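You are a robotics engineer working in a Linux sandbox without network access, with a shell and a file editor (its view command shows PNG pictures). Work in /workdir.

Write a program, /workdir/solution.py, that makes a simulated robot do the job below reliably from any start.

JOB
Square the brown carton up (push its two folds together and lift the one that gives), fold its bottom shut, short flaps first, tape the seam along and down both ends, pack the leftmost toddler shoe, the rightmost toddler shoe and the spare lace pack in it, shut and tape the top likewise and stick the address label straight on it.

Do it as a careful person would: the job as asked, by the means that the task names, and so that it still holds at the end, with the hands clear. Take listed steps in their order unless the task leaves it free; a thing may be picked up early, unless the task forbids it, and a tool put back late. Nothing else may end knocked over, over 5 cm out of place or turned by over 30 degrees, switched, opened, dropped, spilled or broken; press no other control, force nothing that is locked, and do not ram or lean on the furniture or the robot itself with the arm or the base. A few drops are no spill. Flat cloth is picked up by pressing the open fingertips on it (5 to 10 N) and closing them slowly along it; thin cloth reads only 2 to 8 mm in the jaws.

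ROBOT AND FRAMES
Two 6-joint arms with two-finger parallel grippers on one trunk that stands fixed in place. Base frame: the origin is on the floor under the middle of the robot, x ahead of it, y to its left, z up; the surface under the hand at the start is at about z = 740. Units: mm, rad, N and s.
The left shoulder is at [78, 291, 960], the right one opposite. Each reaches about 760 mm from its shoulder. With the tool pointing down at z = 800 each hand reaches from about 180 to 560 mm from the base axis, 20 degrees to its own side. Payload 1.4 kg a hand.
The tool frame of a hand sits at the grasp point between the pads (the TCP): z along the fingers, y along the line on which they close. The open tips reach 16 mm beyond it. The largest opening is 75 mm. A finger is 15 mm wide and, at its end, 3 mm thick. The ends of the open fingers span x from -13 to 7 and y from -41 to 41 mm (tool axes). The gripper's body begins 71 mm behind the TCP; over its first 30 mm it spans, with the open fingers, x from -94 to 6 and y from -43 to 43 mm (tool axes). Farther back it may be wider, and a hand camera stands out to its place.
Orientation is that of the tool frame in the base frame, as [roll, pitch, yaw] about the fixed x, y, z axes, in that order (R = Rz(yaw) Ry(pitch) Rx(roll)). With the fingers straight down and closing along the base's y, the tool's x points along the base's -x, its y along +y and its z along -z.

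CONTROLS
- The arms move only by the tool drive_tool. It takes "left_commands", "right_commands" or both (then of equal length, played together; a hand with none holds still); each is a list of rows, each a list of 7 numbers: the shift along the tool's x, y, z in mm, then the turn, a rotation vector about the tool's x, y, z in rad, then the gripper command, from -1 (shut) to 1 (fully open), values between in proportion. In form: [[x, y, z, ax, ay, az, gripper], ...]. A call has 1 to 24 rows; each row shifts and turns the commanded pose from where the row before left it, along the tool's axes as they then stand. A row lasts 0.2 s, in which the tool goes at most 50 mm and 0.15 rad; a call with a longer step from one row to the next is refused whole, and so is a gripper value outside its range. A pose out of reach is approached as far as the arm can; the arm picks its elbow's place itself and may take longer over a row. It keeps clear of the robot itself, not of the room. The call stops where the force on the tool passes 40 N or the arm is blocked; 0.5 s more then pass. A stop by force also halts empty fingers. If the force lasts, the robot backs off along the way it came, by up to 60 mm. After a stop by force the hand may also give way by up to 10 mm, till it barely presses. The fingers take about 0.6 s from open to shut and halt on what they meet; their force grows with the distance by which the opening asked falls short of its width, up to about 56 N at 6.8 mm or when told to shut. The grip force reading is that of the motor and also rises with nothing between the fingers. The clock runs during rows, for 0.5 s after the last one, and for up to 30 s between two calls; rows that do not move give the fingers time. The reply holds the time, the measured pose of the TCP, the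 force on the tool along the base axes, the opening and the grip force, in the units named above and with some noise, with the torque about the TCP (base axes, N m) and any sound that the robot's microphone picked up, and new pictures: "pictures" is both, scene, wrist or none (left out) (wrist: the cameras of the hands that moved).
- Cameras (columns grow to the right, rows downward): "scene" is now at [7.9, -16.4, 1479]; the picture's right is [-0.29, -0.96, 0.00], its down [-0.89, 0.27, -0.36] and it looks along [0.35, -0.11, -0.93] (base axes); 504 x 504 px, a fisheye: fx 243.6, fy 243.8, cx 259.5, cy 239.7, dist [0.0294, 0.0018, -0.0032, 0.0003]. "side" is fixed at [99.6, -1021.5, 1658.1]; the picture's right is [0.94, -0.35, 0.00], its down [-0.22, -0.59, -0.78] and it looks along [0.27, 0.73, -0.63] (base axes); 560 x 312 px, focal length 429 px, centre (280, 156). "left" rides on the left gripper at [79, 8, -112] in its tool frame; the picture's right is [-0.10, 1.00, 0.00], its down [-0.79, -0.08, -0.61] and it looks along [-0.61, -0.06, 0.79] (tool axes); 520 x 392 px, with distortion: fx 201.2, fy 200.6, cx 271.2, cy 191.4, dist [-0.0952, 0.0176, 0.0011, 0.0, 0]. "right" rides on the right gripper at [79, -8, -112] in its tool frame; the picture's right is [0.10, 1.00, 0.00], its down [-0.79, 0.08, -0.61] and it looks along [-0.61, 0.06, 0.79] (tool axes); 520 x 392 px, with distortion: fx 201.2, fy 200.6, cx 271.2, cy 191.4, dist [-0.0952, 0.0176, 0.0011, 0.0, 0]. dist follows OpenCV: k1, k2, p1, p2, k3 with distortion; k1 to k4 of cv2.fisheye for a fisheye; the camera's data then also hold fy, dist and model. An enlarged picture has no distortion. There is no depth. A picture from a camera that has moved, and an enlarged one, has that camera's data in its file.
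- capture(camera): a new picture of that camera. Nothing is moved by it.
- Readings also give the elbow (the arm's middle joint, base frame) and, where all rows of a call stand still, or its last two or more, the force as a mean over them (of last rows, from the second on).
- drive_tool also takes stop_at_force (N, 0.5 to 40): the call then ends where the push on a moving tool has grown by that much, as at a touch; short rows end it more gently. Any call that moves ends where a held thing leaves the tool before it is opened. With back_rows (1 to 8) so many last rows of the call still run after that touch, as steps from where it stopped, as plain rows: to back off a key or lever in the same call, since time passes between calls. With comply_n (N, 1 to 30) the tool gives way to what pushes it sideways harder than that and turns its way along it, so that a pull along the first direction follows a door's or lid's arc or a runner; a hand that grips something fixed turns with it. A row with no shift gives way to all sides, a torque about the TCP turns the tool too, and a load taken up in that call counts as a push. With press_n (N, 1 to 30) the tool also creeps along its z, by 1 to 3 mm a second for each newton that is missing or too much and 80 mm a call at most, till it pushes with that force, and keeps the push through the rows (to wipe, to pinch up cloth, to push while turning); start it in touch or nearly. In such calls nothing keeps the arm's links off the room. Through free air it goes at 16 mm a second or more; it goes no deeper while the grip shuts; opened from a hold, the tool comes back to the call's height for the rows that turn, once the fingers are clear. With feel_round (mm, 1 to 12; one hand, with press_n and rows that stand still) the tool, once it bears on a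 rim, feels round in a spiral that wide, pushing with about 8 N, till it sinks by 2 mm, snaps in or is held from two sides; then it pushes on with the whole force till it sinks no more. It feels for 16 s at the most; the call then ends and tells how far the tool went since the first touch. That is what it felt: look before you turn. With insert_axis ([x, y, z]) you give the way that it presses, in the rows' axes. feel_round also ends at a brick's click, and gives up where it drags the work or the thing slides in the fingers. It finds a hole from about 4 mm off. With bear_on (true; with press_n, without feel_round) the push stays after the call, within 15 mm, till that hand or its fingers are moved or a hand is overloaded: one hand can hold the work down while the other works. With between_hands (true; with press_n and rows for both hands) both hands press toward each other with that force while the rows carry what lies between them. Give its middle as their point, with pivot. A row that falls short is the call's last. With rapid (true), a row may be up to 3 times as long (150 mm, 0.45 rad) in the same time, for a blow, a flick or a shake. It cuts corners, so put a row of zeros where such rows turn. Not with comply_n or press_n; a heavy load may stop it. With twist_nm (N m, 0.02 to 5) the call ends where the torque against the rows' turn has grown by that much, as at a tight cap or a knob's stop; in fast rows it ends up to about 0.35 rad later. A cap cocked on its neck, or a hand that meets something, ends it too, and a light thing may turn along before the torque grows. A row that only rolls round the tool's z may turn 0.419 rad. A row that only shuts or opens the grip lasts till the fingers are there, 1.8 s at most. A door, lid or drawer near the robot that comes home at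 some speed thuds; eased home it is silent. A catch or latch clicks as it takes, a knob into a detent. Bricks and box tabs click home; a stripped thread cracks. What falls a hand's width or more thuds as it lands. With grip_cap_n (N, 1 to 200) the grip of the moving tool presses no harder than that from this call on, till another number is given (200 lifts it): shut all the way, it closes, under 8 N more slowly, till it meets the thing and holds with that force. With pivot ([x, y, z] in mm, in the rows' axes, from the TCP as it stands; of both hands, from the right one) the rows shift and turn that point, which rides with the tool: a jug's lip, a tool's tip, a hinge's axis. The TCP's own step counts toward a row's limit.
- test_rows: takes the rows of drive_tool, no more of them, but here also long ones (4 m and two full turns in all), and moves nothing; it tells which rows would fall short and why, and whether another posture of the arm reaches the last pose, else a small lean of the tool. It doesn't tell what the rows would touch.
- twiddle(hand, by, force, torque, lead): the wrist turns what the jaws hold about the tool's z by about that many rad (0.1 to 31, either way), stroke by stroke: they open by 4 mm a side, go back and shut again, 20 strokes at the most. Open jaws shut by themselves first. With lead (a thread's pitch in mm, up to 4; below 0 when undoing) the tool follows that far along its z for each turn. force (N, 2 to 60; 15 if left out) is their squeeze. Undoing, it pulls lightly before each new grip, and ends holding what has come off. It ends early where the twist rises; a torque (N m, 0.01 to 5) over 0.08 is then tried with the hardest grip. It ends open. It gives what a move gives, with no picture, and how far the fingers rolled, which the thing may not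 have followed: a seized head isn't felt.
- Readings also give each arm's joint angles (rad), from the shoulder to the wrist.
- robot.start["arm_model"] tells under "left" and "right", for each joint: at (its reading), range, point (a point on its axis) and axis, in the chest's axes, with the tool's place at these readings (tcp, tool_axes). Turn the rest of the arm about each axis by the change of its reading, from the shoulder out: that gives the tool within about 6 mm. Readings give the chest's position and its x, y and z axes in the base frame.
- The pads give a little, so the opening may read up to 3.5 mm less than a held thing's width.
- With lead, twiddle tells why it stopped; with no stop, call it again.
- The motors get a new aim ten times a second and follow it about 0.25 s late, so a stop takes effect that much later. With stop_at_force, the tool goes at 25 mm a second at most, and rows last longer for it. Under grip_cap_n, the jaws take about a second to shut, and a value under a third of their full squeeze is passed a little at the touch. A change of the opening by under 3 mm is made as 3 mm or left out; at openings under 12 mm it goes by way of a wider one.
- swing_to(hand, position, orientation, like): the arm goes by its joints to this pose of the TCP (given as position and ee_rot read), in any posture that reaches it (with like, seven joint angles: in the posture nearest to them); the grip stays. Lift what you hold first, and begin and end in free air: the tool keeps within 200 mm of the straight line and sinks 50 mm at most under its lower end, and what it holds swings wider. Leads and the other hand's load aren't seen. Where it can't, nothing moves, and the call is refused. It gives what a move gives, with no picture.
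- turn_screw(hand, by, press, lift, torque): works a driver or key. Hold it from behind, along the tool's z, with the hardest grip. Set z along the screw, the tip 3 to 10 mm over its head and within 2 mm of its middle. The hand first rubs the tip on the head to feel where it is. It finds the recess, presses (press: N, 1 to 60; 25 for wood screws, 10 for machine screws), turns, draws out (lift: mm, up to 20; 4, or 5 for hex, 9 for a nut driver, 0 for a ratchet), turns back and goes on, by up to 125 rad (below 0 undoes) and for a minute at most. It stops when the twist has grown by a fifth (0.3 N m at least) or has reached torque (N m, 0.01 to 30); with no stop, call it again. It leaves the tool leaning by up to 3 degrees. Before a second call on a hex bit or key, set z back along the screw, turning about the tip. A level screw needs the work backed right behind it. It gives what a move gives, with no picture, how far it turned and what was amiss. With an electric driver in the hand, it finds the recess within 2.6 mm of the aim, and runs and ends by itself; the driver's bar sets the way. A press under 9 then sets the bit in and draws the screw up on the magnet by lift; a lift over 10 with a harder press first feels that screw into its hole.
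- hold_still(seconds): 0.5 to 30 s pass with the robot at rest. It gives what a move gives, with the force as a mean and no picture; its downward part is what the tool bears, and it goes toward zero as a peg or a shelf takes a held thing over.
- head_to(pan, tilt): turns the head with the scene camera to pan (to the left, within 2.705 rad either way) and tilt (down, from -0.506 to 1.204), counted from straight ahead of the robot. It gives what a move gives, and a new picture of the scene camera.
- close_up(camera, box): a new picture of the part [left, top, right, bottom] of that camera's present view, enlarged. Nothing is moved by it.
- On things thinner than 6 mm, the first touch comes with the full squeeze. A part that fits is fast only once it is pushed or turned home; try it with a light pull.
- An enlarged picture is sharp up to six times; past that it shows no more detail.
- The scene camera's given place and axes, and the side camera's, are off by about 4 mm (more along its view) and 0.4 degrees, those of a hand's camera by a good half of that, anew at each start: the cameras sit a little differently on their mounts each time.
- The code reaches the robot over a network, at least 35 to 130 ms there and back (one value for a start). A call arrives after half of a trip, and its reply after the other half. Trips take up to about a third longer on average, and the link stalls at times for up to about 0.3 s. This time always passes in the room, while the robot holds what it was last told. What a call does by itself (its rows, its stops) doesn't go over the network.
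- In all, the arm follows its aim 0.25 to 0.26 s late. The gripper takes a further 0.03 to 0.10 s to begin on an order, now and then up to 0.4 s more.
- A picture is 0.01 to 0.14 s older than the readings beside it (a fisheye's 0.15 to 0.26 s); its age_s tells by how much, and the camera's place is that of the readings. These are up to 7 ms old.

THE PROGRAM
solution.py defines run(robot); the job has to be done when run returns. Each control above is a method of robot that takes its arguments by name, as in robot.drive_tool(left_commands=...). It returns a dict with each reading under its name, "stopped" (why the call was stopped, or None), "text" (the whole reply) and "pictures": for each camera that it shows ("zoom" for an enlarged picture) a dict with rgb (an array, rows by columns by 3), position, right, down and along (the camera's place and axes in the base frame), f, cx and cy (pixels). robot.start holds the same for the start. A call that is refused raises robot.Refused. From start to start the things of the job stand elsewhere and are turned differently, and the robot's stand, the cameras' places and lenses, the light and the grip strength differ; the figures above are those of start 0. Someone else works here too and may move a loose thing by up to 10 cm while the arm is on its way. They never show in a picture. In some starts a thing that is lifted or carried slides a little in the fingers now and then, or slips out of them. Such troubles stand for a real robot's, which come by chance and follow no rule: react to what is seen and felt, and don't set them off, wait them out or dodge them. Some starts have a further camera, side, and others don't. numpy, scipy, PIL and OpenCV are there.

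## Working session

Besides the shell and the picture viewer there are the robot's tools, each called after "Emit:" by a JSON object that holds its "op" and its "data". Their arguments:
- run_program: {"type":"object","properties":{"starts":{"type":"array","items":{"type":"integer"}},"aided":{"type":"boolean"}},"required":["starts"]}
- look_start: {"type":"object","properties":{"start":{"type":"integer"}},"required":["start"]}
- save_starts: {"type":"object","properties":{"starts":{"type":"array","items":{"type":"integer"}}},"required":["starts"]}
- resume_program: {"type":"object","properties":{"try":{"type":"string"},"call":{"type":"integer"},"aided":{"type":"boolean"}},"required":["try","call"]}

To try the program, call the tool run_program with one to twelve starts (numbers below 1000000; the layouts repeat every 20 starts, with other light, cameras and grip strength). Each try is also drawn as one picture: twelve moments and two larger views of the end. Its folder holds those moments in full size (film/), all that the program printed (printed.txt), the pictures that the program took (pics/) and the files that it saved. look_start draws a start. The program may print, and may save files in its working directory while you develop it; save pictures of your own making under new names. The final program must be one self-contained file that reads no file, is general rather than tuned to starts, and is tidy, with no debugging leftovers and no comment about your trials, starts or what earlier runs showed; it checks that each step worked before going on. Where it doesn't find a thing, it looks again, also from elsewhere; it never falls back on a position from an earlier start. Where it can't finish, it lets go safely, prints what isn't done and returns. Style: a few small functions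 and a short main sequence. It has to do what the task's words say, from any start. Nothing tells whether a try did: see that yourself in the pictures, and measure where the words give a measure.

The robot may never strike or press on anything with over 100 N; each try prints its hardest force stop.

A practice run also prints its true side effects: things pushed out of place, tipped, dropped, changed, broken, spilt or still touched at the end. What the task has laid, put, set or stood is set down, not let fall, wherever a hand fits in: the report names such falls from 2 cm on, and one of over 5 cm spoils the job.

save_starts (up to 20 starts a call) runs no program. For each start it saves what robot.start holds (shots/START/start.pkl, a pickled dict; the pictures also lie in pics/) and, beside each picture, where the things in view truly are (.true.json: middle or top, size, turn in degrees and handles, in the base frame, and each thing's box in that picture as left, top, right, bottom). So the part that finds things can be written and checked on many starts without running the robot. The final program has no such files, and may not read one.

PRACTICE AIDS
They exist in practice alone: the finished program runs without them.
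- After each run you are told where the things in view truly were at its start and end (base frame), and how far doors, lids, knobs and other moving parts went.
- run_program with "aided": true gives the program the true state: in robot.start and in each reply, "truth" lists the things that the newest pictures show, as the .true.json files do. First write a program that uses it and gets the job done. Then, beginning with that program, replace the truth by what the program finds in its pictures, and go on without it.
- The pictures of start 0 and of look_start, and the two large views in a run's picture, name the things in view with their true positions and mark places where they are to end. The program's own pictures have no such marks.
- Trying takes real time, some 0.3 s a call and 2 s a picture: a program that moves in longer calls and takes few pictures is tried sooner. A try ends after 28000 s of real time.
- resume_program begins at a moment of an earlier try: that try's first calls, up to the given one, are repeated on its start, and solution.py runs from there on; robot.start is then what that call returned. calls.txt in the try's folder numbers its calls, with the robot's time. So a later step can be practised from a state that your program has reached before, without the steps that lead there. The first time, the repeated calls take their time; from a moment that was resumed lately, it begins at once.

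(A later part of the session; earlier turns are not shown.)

```bash
cd /workdir; ls; ls dev sol tools
```

```text
dev
looks
pics
runs
shots
sol
solution.py
start0
tools
v
dev:
__pycache__
cam.py
col.py
d0.py
exp043.py
fitcol.py
gun.py
job.py
kin.py
plan2.py
plan3.py
plan4.py
plan5.py
plan_flaps.py
plan_tape.py
rig.py

sol:
a_base.py

tools:
dry.py
handerr.py
layouts.py
maps.py
mont.py
pv.py
```

```bash
cd /workdir; cat sol/a_base.py
```

```text
"""Set up, tape, pack, shut and label a carton with two arms. Units: mm, N, degrees (joints in rad)."""
from collections import namedtuple
from dataclasses import dataclass, field, replace

import cv2
import numpy as np
from scipy.optimize import least_squares, minimize
from scipy.spatial.transform import Rotation

TABLE = 740.0
X, Y, Z = np.eye(3)
NIL = np.zeros(3)


class Trouble(Exception):
    """A step did not work."""


# ---------------------------------------------------------------- geometry

def vec(*values):
    return np.array(values, float)


def unit(v):
    return v / np.linalg.norm(v)


def sin(deg):
    return np.sin(np.radians(deg))


def cos(deg):
    return np.cos(np.radians(deg))


def heading(deg):
    return vec(cos(deg), sin(deg), 0)


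def bearing(v):
    return np.degrees(np.arctan2(v[1], v[0]))


def wrap(deg, period=360):
    return (deg + period / 2) % period - period / 2


def spin(axis, deg):
    """Matrix of a turn about a unit axis."""
    k = np.array([[0, -axis[2], axis[1]], [axis[2], 0, -axis[0]], [-axis[1], axis[0], 0]])
    return np.eye(3) + sin(deg) * k + (1 - cos(deg)) * k @ k


def turn_between(one, other):
    return Rotation.from_matrix(one.T @ other).as_rotvec()


def tool(fingers, camera):
    """Tool axes from the way that the fingers point and the side that the camera is on."""
    z = unit(fingers)
    x = unit(camera - z * (camera @ z))
    return np.c_[x, np.cross(z, x), z]


def slant(toward, deg):
    """Straight down, swung by deg toward a level direction."""
    return toward * sin(deg) - Z * cos(deg)


# ---------------------------------------------------------------- arms

SIDE = {"left": 1, "right": -1}
SHOULDER = {"left": vec(60, 300, 960), "right": vec(60, -300, 960)}
UPPER_ARM, FOREARM, FOREARM_BEND, WRIST = 264.0, np.hypot(245, 60), np.arctan2(60, 245), 74.0
WRIST_TO_TCP = vec(44, 0, 166.3)
HANGING = np.diag([-1.0, 1.0, -1.0])
LOW = vec(-2.58, -1.53, 0.40, -1.53, 0.04, -2.05)
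HIGH = vec(3.01, 2.05, 3.05, 1.53, 3.10, 2.05)
STIFFNESS = vec(80, 80, 80, 10, 10, 10)               # N m / rad
FRICTION = vec(5, 10, 9, 7, 7, 6) / 1000              # how far a moving joint trails its command
TIP = vec(-3, 0, 13)                                  # middle of the shut fingertips, tool axes

# The tool's point `at` is to be at `point` and push with `push` there; jaw is the opening (None: as it is).
Goal = namedtuple("Goal", "point turn jaw push at", defaults=(None, NIL, TIP))


def forward(hand, q):
    """TCP, tool axes, and a point and the direction of each joint's axis."""
    k, d = SIDE[hand], np.degrees(q)
    swivel = spin(Z, -k * d[0])
    shoulder = SHOULDER[hand] + swivel @ (20 * X)
    elbow = shoulder + swivel @ spin(Y, d[1]) @ (UPPER_ARM * Z)
    knuckle = elbow + swivel @ spin(Y, d[1] + d[2] - 90) @ vec(245, 0, 60)
    pitched = swivel @ spin(Y, d[1] + d[2] + d[3] - 180)
    wrist = knuckle - pitched @ (WRIST * Z)
    yawed = pitched @ spin(X, k * (d[4] - 90))
    turn = yawed @ spin(Z, k * d[5]) @ HANGING
    points = np.array([SHOULDER[hand], shoulder, elbow, knuckle, wrist, wrist])
    axes = np.array([-k * Z, swivel[:, 1], swivel[:, 1], swivel[:, 1], k * pitched[:, 0], k * yawed[:, 2]])
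    return wrist + turn @ WRIST_TO_TCP, turn, points, axes


def inverse(hand, tcp, turn):
    """Joint angles for a pose, whatever their ranges; too far out, the elbow comes out straight."""
    k, wrist = SIDE[hand], tcp - turn @ WRIST_TO_TCP - SHOULDER[hand]
    swivel = bearing(wrist)
    m = spin(Z, -swivel) @ turn @ HANGING
    pitch = np.arctan2(m[0, 2], m[2, 2])
    out, up = np.hypot(*wrist[:2]) - 20 + WRIST * np.sin(pitch), wrist[2] + WRIST * np.cos(pitch)
    span = np.clip(np.hypot(out, up), 20, UPPER_ARM + FOREARM - 1e-3)
    lift = np.arctan2(out, up) - np.arccos((UPPER_ARM**2 + span**2 - FOREARM**2) / (2 * UPPER_ARM * span))
    elbow = np.pi + FOREARM_BEND - np.arccos((UPPER_ARM**2 + FOREARM**2 - span**2) / (2 * UPPER_ARM * FOREARM))
    return vec(-k * np.radians(swivel), lift, elbow, wrap(pitch - lift - elbow + np.pi, 2 * np.pi),
               np.pi / 2 - k * np.arcsin(np.clip(m[1, 2], -1, 1)), k * np.arctan2(m[1, 0], m[1, 1]))


def slack(hand, goal):
    """How far the joints stay from their limits at the goal (rad); below 0 it is out of reach."""
    q = inverse(hand, goal.point - goal.turn @ goal.at, goal.turn)
    return min((q - LOW).min(), (HIGH - q).min())


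def posture(hand, goal, spare=0.07):
    """Joint angles for a goal; near a limit the tool leans about its point as little as needed."""
    q = inverse(hand, goal.point - goal.turn @ goal.at, goal.turn)
    if slack(hand, goal) >= spare:
        return q

    def miss(q):
        tcp, turn = forward(hand, q)[:2]
        return np.r_[tcp + turn @ goal.at - goal.point, 15 * turn_between(goal.turn, turn)]
    low, high = LOW + spare, HIGH - spare
    fit = least_squares(miss, np.clip(q, low + 0.05, high - 0.05), bounds=(low, high), xtol=1e-5)
    if np.linalg.norm(fit.fun[:3]) > 8:
        raise Trouble(f"the {hand} hand can't reach {goal.point.round()}")
    return fit.x


def jacobian(hand, q, at):
    """Metres that the tool's point `at` moves for each rad of each joint."""
    tcp, turn, points, axes = forward(hand, q)
    return np.cross(axes, tcp + turn @ at - points).T / 1000


class Arm:
    """What one soft arm has been told, and what it takes to make it land or push where it should."""

    def __init__(self, hand, reading):
        self.hand = hand
        self.read(reading)
        self.goal = Goal(self.place(), self.turn)
        self.jaw = self.opening
        self.load = (NIL, 0.0)        # where a held thing's weight acts (tool axes), and how much
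        self.restart()

    def read(self, reply):
        self.tcp = vec(*reply[self.hand + "_position"])
        self.turn = Rotation.from_euler("xyz", reply[self.hand + "_ee_rot"]).as_matrix()
        self.opening = reply[self.hand + "_grip_width"]

    def restart(self):
        self.wish = self.told = inverse(self.hand, self.tcp, self.turn)
        self.rub, self.trim = np.zeros(6), NIL

    def place(self, at=TIP):
        return self.tcp + self.turn @ at

    def miss(self):
        return self.goal.point - self.place(self.goal.at)

    def aim(self, goal):
        """Joint command for a goal: its posture, plus what the push, the load and the friction take."""
        q = posture(self.hand, goal)
        torque = jacobian(self.hand, q, goal.at).T @ (goal.push + self.trim)
        torque += jacobian(self.hand, q, self.load[0]).T @ (Z * self.load[1])
        wish = q + torque / STIFFNESS
        self.rub = np.clip(self.rub + (wish - self.wish) / 0.006, -1, 1)
        self.goal, self.wish, self.jaw = goal, wish, self.jaw if goal.jaw is None else goal.jaw
        return np.clip(wish + self.rub * FRICTION, LOW + 0.01, HIGH - 0.01)

    def rows_to(self, q, count):
        poses = [forward(self.hand, self.told + (q - self.told) * i / count)[:2] for i in range(count + 1)]
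        return [[*(r0.T @ (p1 - p0)), *turn_between(r0, r1), self.jaw / 37.5 - 1]
                for (p0, r0), (p1, r1) in zip(poses, poses[1:])]

    def learn(self, most, gain=0.75):
        """Add to the trim the force that would make up for the last miss."""
        j = jacobian(self.hand, inverse(self.hand, self.tcp, self.turn), self.goal.at)
        trim = self.trim + gain * np.linalg.solve(j / STIFFNESS @ j.T, self.miss() / 1000)
        self.trim = trim * min(1, most / (np.linalg.norm(trim) + 1e-9))


class Arms:
    def __init__(self, robot):
        self.robot = robot
        self.left, self.right = Arm("left", robot.start), Arm("right", robot.start)
        self.heard = ""

    def __getitem__(self, hand):
        return getattr(self, hand)

    def call(self, name, **arguments):
        try:
            reply = getattr(self.robot, name)(**arguments)
        except self.robot.Refused as refusal:
            raise Trouble(f"{name} was refused: {refusal}")
        if "left_position" in reply:
            self.left.read(reply)
            self.right.read(reply)
        return reply

    def drive(self, rows):
        self.heard = ""
        for first in range(0, len(next(iter(rows.values()))), 24):
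            commands = {f"{hand}_commands": np.array(r[first:first + 24]).tolist() for hand, r in rows.items()}
            reply = self.call("drive_tool", pictures="none", **commands)
            self.heard += reply["text"]
            if reply["stopped"] or "out of reach" in reply["text"]:
                for hand in rows:
                    self[hand].restart()
                raise Trouble(reply["stopped"] or "an arm fell short")

    def move(self, *steps, speed=30, wait=0, trim=0):
        """Go through steps, each {hand: Goal}, at speed mm a row. With trim, what was missed at the end
        is made up for in the following moves, by so many newtons at most."""
        hands = [hand for hand in SIDE if any(hand in step for step in steps)]
        rows = {hand: [] for hand in hands}
        for hand in hands if not trim else ():
            self[hand].trim = NIL
        for step in steps:
            aims = {h: self[h].aim(step[h]) if h in step else self[h].told for h in hands}
            count = 1
            while True:
                part = np.array([self[h].rows_to(aims[h], count) for h in hands])
                over = max(np.linalg.norm(part[..., :3], axis=2).max() / speed,
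                           np.linalg.norm(part[..., 3:6], axis=2).max() / min(0.145, 0.03 + speed / 250))
                if over <= 1:
                    break
                count = max(count + 1, int(count * over))
            for hand, more in zip(hands, part):
                rows[hand] += more.tolist()
                self[hand].told = aims[hand]
        for hand in hands:
            rows[hand] += [[0] * 6 + rows[hand][-1][6:]] * wait
        self.drive(rows)
        for hand in hands if trim else ():
            self[hand].learn(trim)

    def settle(self, step, speed=20, within=2.5):
        """Go to a step in free air and correct the landing."""
        for hand in step:
            self[hand].trim = NIL
        for _ in range(3):
            self.move(step, speed=speed, trim=4)
            if all(np.linalg.norm(self[hand].miss()) < within for hand in step):
                break

    def shift(self, speed=20, **by):
        """Shift hands from their last goals, and stop pushing."""
        self.move({h: self[h].goal._replace(point=self[h].goal.point + d, push=NIL) for h, d in by.items()},
                  speed=speed)

    def grip(self, hand, jaw):
        """Open or shut the jaws where the hand is, and tell the opening."""
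        self[hand].jaw = jaw
        self.drive({hand: [[0] * 6 + [jaw / 37.5 - 1]] * 3})
        return self[hand].opening
```

```bash
cd /workdir; cat dev/job.py; cat dev/gun.py
```

```text
from gun import *
from col import *
def box(g,pic=True):
    "true centre and axes (a: left->right wall, u: bottom->top, w: front->back)"
    if pic: g.pic('scene'); T={t['name']:t for t in g.truth}; g.pic('side'); T.update({t['name']:t for t in g.truth})
    else: T={t['name']:t for t in g.truth}
    P={k:V(*T[n]['centre']) for k,n in dict(l='brown carton left wall',r='brown carton right wall',b='brown carton back wall',f='brown carton').items() if n in T}
    c=(P['l']+P['r'])/2 if 'l' in P and 'r' in P else (P['b']+P['f'])/2
    a=unit(P['r']-c if 'r' in P else c-P['l']); w=P['b']-c if 'b' in P else c-P['f']; w=unit(w-a*(w@a))
    print('    box',c,'a',a,'w',w,' '.join('%s=%.0f'%(''.join(w[0] for w in n.split()[2:]),t['now']) for n,t in sorted(T.items()) if 'now' in t and 'carton' in n))
    return c,a,np.cross(w,a),w
def square(g):
    t=g.T('brown carton left wall')[0]; yaw=g.T('brown carton inside')[0]['yaw']
    a=head(yaw); u=np.cross(Z,a)
    L=V(*t['centre'])-a*85; L[2]=740
    Rl=tool(-Z+a*.75,x=-u); Rr=tool(-Z,x=-u)
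    g.go(left=(L-a*30+Z*100,Rl,-1),right=(L+a*440+Z*100,Rr,-1))
    g.go(left=(L-a*30+Z*10,Rl,-1),right=(L+a*440+Z*13,Rr,-1),step=12)
    g.go(left=(L-a*2+Z*12,None),right=(L+a*408+Z*14,None),step=4,hold=2)
    g.go(left=pushed('left',g.pose('left')[0],Rl,a*8-Z*2),right=pushed('right',g.pose('right')[0],Rr,-a*8),step=6,hold=2)
    pl,pr=g.pose('left')[0],g.pose('right')[0]
    def corner(th,sh): k=np.radians(th); return pr+a*(170*(np.cos(k)-1)+sh-5)+Z*(170*np.sin(k)-2)
    def lean(d): return tool(-Z*np.cos(np.radians(d))+a*np.sin(np.radians(d)),x=-u)
    def stop(F,th,sh): R=lean(np.clip(th-60,37,52)); return pushed('left',pl+a*sh+16*(Rl[:,2]-R[:,2])+Z*(6 if sh else 0),R,a*F-Z*(0 if sh else 2))
    def at(F,th,sh,o=0):
        C=corner(th,sh); s=14+np.clip(th-25,0,30)*.3
        return dict(left=stop(F,th,sh),right=pushed('right',C-Z*(s-16)+a*(1+s*.28+o/2),Rr,-unit(C-pl-a*sh)*F)+(o/37.5-1,))
    def fork(F,th,sh,out=0):
        R=lean(th/2-90); return dict(left=stop(F,th,sh),right=pushed('right',corner(th,sh)+R[:,2]*(25/np.tan(np.radians(th/2))-16-out),R,R[:,2]*F)+(50/37.5-1,))
    def path(W,hs=('left','right'),**k): g.go(**{h:[w[h] for w in W] for h in hs},**k)
    path([at(F,th,0) for F,th in ((25,3),(25,8),(15,15),(8,25),(5,40),(3,60),(2,80))],step=6)
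    sh=70
    path([at(1,80,1),at(1,80,sh),at(1,90,sh,25),at(1,100,sh,50)],step=10,hold=1); box(g)
    w=fork(0,100,sh); w['right']=(corner(100,sh)+a*6+Z*6+lean(-40)@V(0,-25,-16),lean(-40))
    path([w],step=8,hold=1); box(g); g.zoom('side',corner(100,sh),40)
    path([fork(2,t,sh) for t in (100,113)],step=8,hold=1); box(g); g.zoom('side',corner(110,sh),40)
    g.go(left=(g.aim['left'][0]-a*120+Z*130,None),step=12); box(g)
    path([fork(3,t,sh) for t in (125,135,143)],['right'],step=8,hold=2); box(g); g.show('over'); g.zoom('side',corner(140,sh),40)
    path([fork(0,t,sh,o) for t,o in ((130,0),(115,0),(100,5),(90,15),(90,60))],['right'],step=8); box(g)
def pivot(g,C,a,F,half=123.5,pitch=15):
    "both closed fingertips on the end walls at C"
    f=np.cross(Z,a); o={}
    for h,k in SIDE.items():
        R=rot(a,pitch)@tool(-Z*np.cos(.66)+a*k*np.sin(.66),x=-f); P=C-a*k*half
        o[h]=pushed(h,P-R[:,2]*16-a*k*2,R,a*k*F+Z*.55*(F>0))+(-1,)
    return o
def path(g,W,**k): return g.go(**{h:[w[h] for w in W] for h in W[0]},**k)
def turn1(g,to,a2,F=5):
    c,a,f,w=box(g); a=unit(a*[1,1,0]); f=np.cross(Z,a)
    C=c-f*35; C[2]=740+45; C-=a*5
    g.go(**{h:(V(*g.aim[h][0][:2],max(g.aim[h][0][2],950)),None,-1) for h in SIDE})
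    g.travel(**pivot(g,V(*C[:2],940),a,0,160)); path(g,[pivot(g,C,a,0,145)],step=20,hold=1); g.show('beside')
    path(g,[pivot(g,C,a,0),pivot(g,C,a,F)],step=6,hold=2)
    E=V(*to,740+172)-np.cross(Z,a2)*43
    path(g,[pivot(g,C+(E+Z*36-C)*t,unit(a*(1-t)+a2*t),F) for t in(.25,.5,.75,1)],step=8,hold=2); g.show('up'); box(g)
    path(g,[pivot(g,E,a2,F)],step=5,hold=2); g.show('down'); box(g)
    path(g,[pivot(g,E,a2,0),pivot(g,E,a2,0,160),pivot(g,E+Z*60,a2,0,175,30)],step=8)
def standing(g):
    c,a,u,w=box(g); a=unit(a*[1,1,0]); a*=np.sign(-a[1]); return c,a,np.cross(Z,a)
def short_pose(c,a,ang,r=62,out=0):
    f=np.cross(Z,a); o={}; t=np.radians(ang)
    for h,k in SIDE.items():
        s=-a*k; R=rot(a,12)@tool(-Z+a*k*.5,x=s); T=c+s*120+Z*46.6+f*10+(Z*np.cos(t)-s*np.sin(t))*r+(s*np.cos(t)+Z*np.sin(t))*(5+out)
        o[h]=(T-R@V(-3,0,15),R,-1)
    return o
def shorts(g):
    c,a,f=standing(g)
    g.travel(**short_pose(c,a,-25,75,20))
    for top in (90,115,140):
        path(g,[short_pose(c,a,t) for t in np.arange(-15,top+1,15 if top==90 else 13 if top==115 else 15.5)],step=12,hold=2); g.show(top); box(g); g.zoom('side',c+Z*60,70)
        path(g,[short_pose(c,a,t) for t in np.linspace(top,-15,8)],step=15); box(g)
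    g.zoom('side',c+Z*60,70)
def pinch_long(g,h,c,a,out=25,along=55):
    f=np.cross(Z,a); k=SIDE[h]
    def at(deg,r): t=np.radians(deg); d=Z*np.cos(t)-f*np.sin(t); return c-f*86.75+Z*51+d*r-a*k*along
    t=np.radians(out); R=tool(-Z*np.cos(t)+f*np.sin(t),x=-a*k)
    g.travel(**{h:(at(0,86)-R[:,2]*45,R,.5)}); g.go(**{h:[(at(0,76),R),(at(out*.5,72),R)]},step=12)
    g.go(**{h:(at(out,72),R,-1)},step=6,hold=3)
def one_short(h,c,a,ang,r=62,out=0,off=-25):
    f=np.cross(Z,a); t=np.radians(ang); k=SIDE[h]
    s=-a*k; R=rot(a,8)@tool(-Z+a*k*.3,x=s); T=c+s*120+Z*46.6+f*off+(Z*np.cos(t)-s*np.sin(t))*r+(s*np.cos(t)+Z*np.sin(t))*(5+out)
    return {h:(T-R@V(-3,0,15),R,-1)}
def front(g):
    "centre as if square, from the front wall"
    c,a,f=standing(g); t=g.T('brown carton')
    return c,a,f
from plan_flaps import frame,hinge,push_pose,pinch_pose
PUSH=dict(left=('left',(35,0,0,0)),right=('right',(5,9,72,-20)),front=('right',(40,0,0,0)),back=('left',(25,-44,-75,0)))
PINCH=dict(right=('right',(35,0,-1)),back=('left',(-45,40,1,10)))
def pinch(g,c,a,n):
    h,par=PINCH[n]
    g.travel(**{h:pinch_pose(c,a,n,par,70)+(.4,)}); g.go(**{h:pinch_pose(c,a,n,par,-6)},step=12,hold=1); g.grip(h,-1)
def unpinch(g,c,a,n):
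    h,par=PINCH[n]; g.go(**{h:pinch_pose(c,a,n,par,-6)+(.4,)},hold=2); g.go(**{h:pinch_pose(c,a,n,par,70)},step=15)

def pad_push(g,c,a):
    h='left'; H,s,t=hinge(c,a,'left'); f=np.cross(Z,a); R=tool(-Z+a*.45,x=f); k=np.sign(R[:,1]@a)
    def at(A,F,r=70):
        A=np.radians(A); N=s*np.cos(A)+Z*np.sin(A); T=H+f*25+(Z*np.cos(A)-s*np.sin(A))*r+N*3.5
        return dict(left=pushed(h,T-R@V(-3,-k*20,16),R,-N*F)+(40/37.5-1,),right=pushed('right',*pinch_pose(c,a,'right',PINCH['right'][1],-6),N*F*[1,1,0]))
    p=at(-25,0)['left']; g.travel(left=(p[0]+Z*20,R,p[2])); g.go(left=p,step=10)
    path(g,[at(*x) for x in((0,0),(12,2),(30,3),(50,4))],step=8); box(g)
    path(g,[at(*x) for x in((30,0),(0,0),(-25,0))],step=15); box(g)
def fold(g,c,a,n,top=135,hold=None,stay=False,start=-20):
    h,par=PUSH[n]; H,s,t=hinge(c,a,n); K=1. if n in('left','right') else 1.4
    def P(A): return par if n!='right' else np.array(par)+(V(25,5,10,0)-par)*np.clip((A-30)/55,0,1)
    p,R=push_pose(c,a,n,start,P(start)); g.travel(**{h:(p+Z*25+s*15,R,-1)}); g.go(**{h:(p,R)},step=15)
    def at(A,F=1):
        k=np.radians(A); N=-(s*np.cos(k)+Z*np.sin(k))*K*F*np.clip(A/10,0,1)*(1.5+A/20); o={h:pushed(h,*push_pose(c,a,n,A,P(A),66),N)}
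        if hold: hh,pp=PINCH[hold]; o[hh]=pushed(hh,*pinch_pose(c,a,hold,pp,-6),-N*[1,1,0])
        return o
    for seg in ([0,12,25,40,55],[70,85],[100,112,122]):
        if seg[-1]<=top+1: path(g,[at(x) for x in seg if x>start],step=8,hold=1); g.show('%s %d'%(n,seg[-1])); box(g)
    if not stay: path(g,[at(x,0) for x in(120,100,80,60,40,25) if x<top],step=15); box(g)
def seam_hold(c,a,A,F,along=60,jaw=56,pitch=40):
    "left hand, open jaws: outer pad folds the back flap, both tips end on the two flaps"
    H,s,t=hinge(c,a,'back'); k=np.radians(A); N=s*np.cos(k)+Z*np.sin(k); pitch=18+np.clip(90-A,0,90)/90*20
    R=rot(t,-np.clip(90-A,0,40)*.4)@tool(-Z-t*np.tan(np.radians(pitch)),y=s); R=R if R[:,0]@t>0 else R@Rz(np.pi)
    y=np.sign(R[:,1]@s); r=57+np.clip(90-A,0,60)/5
    T=H+t*along+(Z*np.cos(k)-s*np.sin(k))*r+N*3.5
    return pushed('left',T-R@V(5,y*jaw/2,16),R,-N*F)+(jaw/37.5-1,)

def fold2(g,c,a,n,angs,hold=None,start=-20,back=True):
    h,par=PUSH[n]; H,s,t=hinge(c,a,n); K=1. if n in('left','right') else 1.4
    def P(A):
        p=np.array(par,float)
        if n=='right': p+=(V(25,5,10,0)-p)*np.clip((A-30)/55,0,1)
        p[0]*=np.clip((155-A)/65,0,1); return p
    p,R=push_pose(c,a,n,start,P(start)); g.travel(**{h:(p+Z*25+s*15,R,-1)}); g.go(**{h:(p,R)},step=15); g.dq={}
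    def at(A,F=1):
        k=np.radians(A); N=-(s*np.cos(k)+Z*np.sin(k))*K*F*np.clip(A/10,0,1)*(2+A/40); o={h:push_pose(c,a,n,A,P(A),64)+(-1,N)}
        if hold: hh,pp=PINCH[hold]; o[hh]=pinch_pose(c,a,hold,pp,-6)+(-1,-N*[1,1,0])
        return o
    last=start
    for A in angs:
        g.track([at(x) for x in np.linspace(last,A,3)[1:]],step=10); last=A; g.pic('side'); T={t['name']:t for t in g.truth}
        print('  ',A,T.get('brown carton %s bottom flap'%n,{}).get('now'),*[e.round(0) for e in g.err.values()],end=';')
    print()
    if back: g.track([at(x,0) for x in(150,130,110,90,70,50,25) if x<last],step=15,reset=True)
    box(g)
def longs(g,c,a):
    def at(A,F,up=0):
        o={}
        for n,h,par,jaw in(('front','right',(42,0,0,0),.8),('back','left',(22,-38,-75,0),-1)):
            H,s,t=hinge(c,a,n); k=np.radians(A); p,R=push_pose(c,a,n,A,par,68); o[h]=(p+Z*up,R,jaw,-(s*np.cos(k)+Z*np.sin(k))*F)
        return o
    g.travel(**{h:w[:3] for h,w in at(-18,0,30).items()}); g.track([at(-15,0)],reset=True); last=-15
    for A in(0,15,25,40,60,80,90):
        g.track([at(x,6.5*np.clip(x/12,0,1)) for x in np.linspace(last,A,3)[1:]],step=10); last=A; g.pic('side'); T={t['name']:t for t in g.truth}
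        print('  ',A,[T.get('brown carton %s bottom flap'%n,{}).get('now') for n in('front','back')],*[e.round(0) for e in g.err.values()],end=';')
    print(); box(g)
    g.track([at(x,0) for x in(70,50,30)],step=15,reset=True); box(g)
    f=np.cross(Z,a); g.go(right=(g.aim['right'][0]+Z*50-f*70,None),left=(g.aim['left'][0]+Z*40,None))
def hold_pose(c,a,along,up,F,pitch=16,jaw=70):
    R=tool(-Z+a*np.tan(np.radians(pitch)),x=-a)
    return dict(left=(c+a*along+Z*(54.5+up)-R@V(4,0,16),R,jaw/37.5-1,-Z*F))
def force(g,h):
    q=ik(h,*g.pose(h)); return np.linalg.lstsq(jac(h,q).T,KP*(ik(h,*g.aim[h])-q),rcond=None)[0][:3]
SHORT=dict(left=('left',(40,-8,0,0),-1),right=('right',(24,15,30,0),-1))
LONG=dict(front=('right',(42,0,0,0),.8),back=('left',(43,-45,-125,0),-1))
def both(g,c,a,P,angs,F,end='bottom',r=68,start=-18,cap=8,back=True):
    def at(A,F,up=0,out=0):
        o={}
        for n,(h,par,jaw) in P.items():
            H,s,t=hinge(c,a,n); k=np.radians(A); p,R=push_pose(c,a,n,A,(min(par[0],172-A),par[1]+(np.interp(A,[0,80],[12,0]) if n=='right' else 0),*par[2:]),r); o[h]=(p+Z*up+s*out,R,jaw,-(s*np.cos(k)+Z*np.sin(k))*F)
        return o
    g.travel(**{h:w[:3] for h,w in at(start,0,60,25).items()}); g.track([at(start,0,0,20),at(start,0)],reset=True,step=15); last=start
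    for A in angs:
        g.track([at(x,F(x)*np.clip(x/12,0,1)) for x in np.linspace(last,A,3)[1:]],step=10,cap=cap); last=A; g.pic('side'); T={t['name']:t for t in g.truth}
        print('  ',A,[T.get('brown carton %s %s flap'%(n,end),{}).get('now') for n in('left','right','front','back')],*[e.round(0) for e in g.err.values()],*[np.linalg.norm(force(g,h)).round(1) for h in g.err])
    box(g)
    if back: g.track([at(x,0) for x in(130,110,90,70,50,30) if x<last],step=15,reset=True); g.go(**{h:(g.aim[h][0]+Z*55,None) for h in SIDE}); box(g)

def side_hold(c,a,up,F,x=-95,y=62):
    f=np.cross(Z,a); d=-Z+1.15*unit(a-f); R=tool(d,x=-a*.96-f*.28)
    return dict(left=(c+a*x+f*y+Z*(56+up)-R@V(0,0,15),R,-1,-Z*F))
def seam_down(g,c,a):
    g.travel(left=hold_pose(c,a,-65,75,0,38)['left'][:3]); g.track([hold_pose(c,a,-65,50,0,34)],reset=True)
    for up,F in((30,8),(12,14),(0,18),(0,20)): g.track([hold_pose(c,a,-65,up,F,28)],step=6,cap=5)
def tape(g,c,a):
    r=Roll(g,c,a); al=92; zoom=lambda cam='side',h=45:g.zoom(cam,c+r.B@r.X,h)
    r.step((160,0,0),al,(0,0,0)); r.step((148,0,0),al,r.F*[0,1,1]+[-1.5,0,0]); r.step((r.X[0],0,0),al,r.F*[0,1,1]+[-3,0,0]); r.step((r.X[0],0,0),al,r.F*[0,1,1]+[-5.5,0,0]); wall=r.X[0]
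    for z in (14,28,40,48,54,59,63,66,69,72,75,78,81):
        r.step((wall,0,z),al,r.F*[0,1,1]+[-5.5 if r.X[0]>wall-2.5 and z<60 else -2.8,0,0])
        if r.X[0]<wall-17: break
    else: return
    r.step((wall-21,0,r.X[2]),al,r.F*[0,1,0]+[0,0,-1.5]); r.step((wall-21,0,r.X[2]-4),al,r.F*[1,1,0]+[0,0,-7])
    zoom(); x=r.X[0]; gone=False
    while x>-135:
        x-=20 if x>-80 else 7; al=np.interp(x,[-100,-20,60,120],[42,65,88,92])
        r.step((x,0,r.X[2]),al,r.F*[1,1,0]+[0,0,-7])
        if x>0 and r.X[2]<45: return
        if x<65 and not gone:
            gone=True; g.go(left=hold_pose(c,a,-65,35,0,32)['left'][:3],step=10); g.travel(left=side_hold(c,a,30,0)['left'][:3]); g.track([side_hold(c,a,3,0)],reset=True)
            g.track([side_hold(c,a,0,14)],step=6,cap=3); print(g.err); box(g)
        if r.X[0]<-118 and r.X[2]<55: break
    zoom()
    for z in (42,34,24,12,0):
        r.step((r.X[0],0,z),40,r.F*[0,1,1]*(z<40)+[5.5,0,0])
    zoom(); box(g)
    for al in(48,56,64):
        r.step((r.X[0],0,0),al,r.F*[0,1,1]+[4,0,0])
        if 'snap' in g.r['text']: break
    r.step((r.X[0]-20,0,0),al,(0,0,0)); r.step((-165,0,90),al,(0,0,0),step=15)
from rig import *
ROLLER=V(141,-50,0); GRASP=V(-50,-17.5,0)  # GRASP may be edited in place
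def grasp_R(gam):
    k=np.radians(gam); return tool(V(np.sin(k),0,-np.cos(k)),x=V(np.cos(k),0,np.sin(k)))
def gun_R(e,alpha):
    k=np.radians(alpha); h=e*np.cos(k)+Z*np.sin(k); zg=-np.cross(e,Z); X=-h
    return np.c_[X,np.cross(zg,X),zg]
def gun_tool(roller,e,alpha,gam,grasp=GRASP):
    G=gun_R(e,alpha); return roller+G@(grasp-ROLLER),G@grasp_R(gam)
def pick_gun(g,gam=30):
    if not g.T('red tape gun'): g.truth=g.truth+[dict(name='red tape gun',centre=[242,-484,769],yaw=49)]; print('gun not seen')
    t=g.T('red tape gun')[0]
    X=head(t['yaw']); G=np.c_[X,np.cross(Z,X),Z]; p=V(*t['centre'])+G@GRASP; R=G@grasp_R(gam)
    g.travel(right=(p-R[:,2]*100,R,.4)); g.go(right=(p-Z*4,R),step=10,hold=1)
    g.grip('right',-1); g.by('right',Z*160,step=12)
def gun_truth(g):
    t=g.T('red tape gun')
    if not t: return
    t=t[0]; p,R=g.pose('right'); print('    gun',t['centre'],t['yaw'],t['tilt'],t['size'],'in tool c',R.T@(t['centre']-p),'h',R.T@(t['handles'][0]-p),[x for x in g.truth if 'tape' in x['name'] and 'gun' not in x['name']])
def look_from(pos,at,up=Z):
    "tool pose whose left camera is at pos and looks at the point (above the fingers in the picture)"
    d=unit(V(*at)-pos); r=unit(np.cross(d,up)); dn=np.cross(d,r)
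    C=np.c_[r,dn,d]@Rx(np.radians(-14)); M=np.c_[unit([-.10,1,0]),np.cross(unit([-.61,-.06,.79]),unit([-.10,1,0])),unit([-.61,-.06,.79])]
    U,_,W=np.linalg.svd(C@M.T); R=U@W
    return pos-R@V(79,8,-112),R
W_GUN=5.5
def gun_cmd(roller,e,alpha,gam=30,F=V(0,0,0)):
    p,R=gun_tool(roller,e,alpha,gam); q=ik('right',p,R); G=gun_R(e,alpha)
    if margin(q)<0: print('GUN UNREACH',roller,alpha,q)
    tau=jac('right',q,roller+G@(V(25,0,0)-ROLLER))[:3].T@(Z*W_GUN)+jac('right',q,roller)[:3].T@F
    return fk('right',q+tau/KP)
def gun_way(roller,e,alpha,F=V(0,0,0),gam=30):
    p,R=gun_tool(roller,e,alpha,gam); q=ik('right',p,R); G=gun_R(e,alpha)
    if margin(q)<0: raise ValueError(('GUN UNREACH',roller,alpha,q))
    tau=jac('right',q,roller+G@(V(25,0,0)-ROLLER))[:3].T@(Z*W_GUN)+jac('right',q,roller)[:3].T@F
    return dict(right=(p,R,-1,tau))
def roller_now(g,gam=30):
    p,R=g.pose('right'); return p+R@grasp_R(gam).T@(ROLLER-GRASP)
class Roll:
    "quasi-static hybrid control of the roller; coordinates (a,f,z) about c"
    def __init__(s,g,c,a,gam=30): s.g,s.c,s.a,s.gam=g,c,a,gam; s.B=np.c_[a,np.cross(Z,a),Z]; s.F=V(0,0,0); s.X=s.now()
    def now(s): return (roller_now(s.g,s.gam)-s.c)@s.B
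    def step(s,P,al,F,step=6,**k):
        P=V(*P); F=V(*F); W=s.c+s.B@P
        p,R,_,tau=gun_way(W,-s.a,al,s.B@F,s.gam)['right']; q=ik('right',p,R)
        r=s.g.go(right=fk('right',q+tau/KP)+(-1,),step=step,**k)
        if 'out of reach' in r['text']: raise SystemExit
        J=s.B.T@jac('right',q,W)[:3]; s.K=np.linalg.inv((J/KP)@J.T)/1000
        s.X=s.now(); s.F=F-s.K@(s.X-P); print(*P.round().astype(int)[::2],round(al),'->',*s.X.round().astype(int),'F',*s.F.round(1))
        return s.X
```

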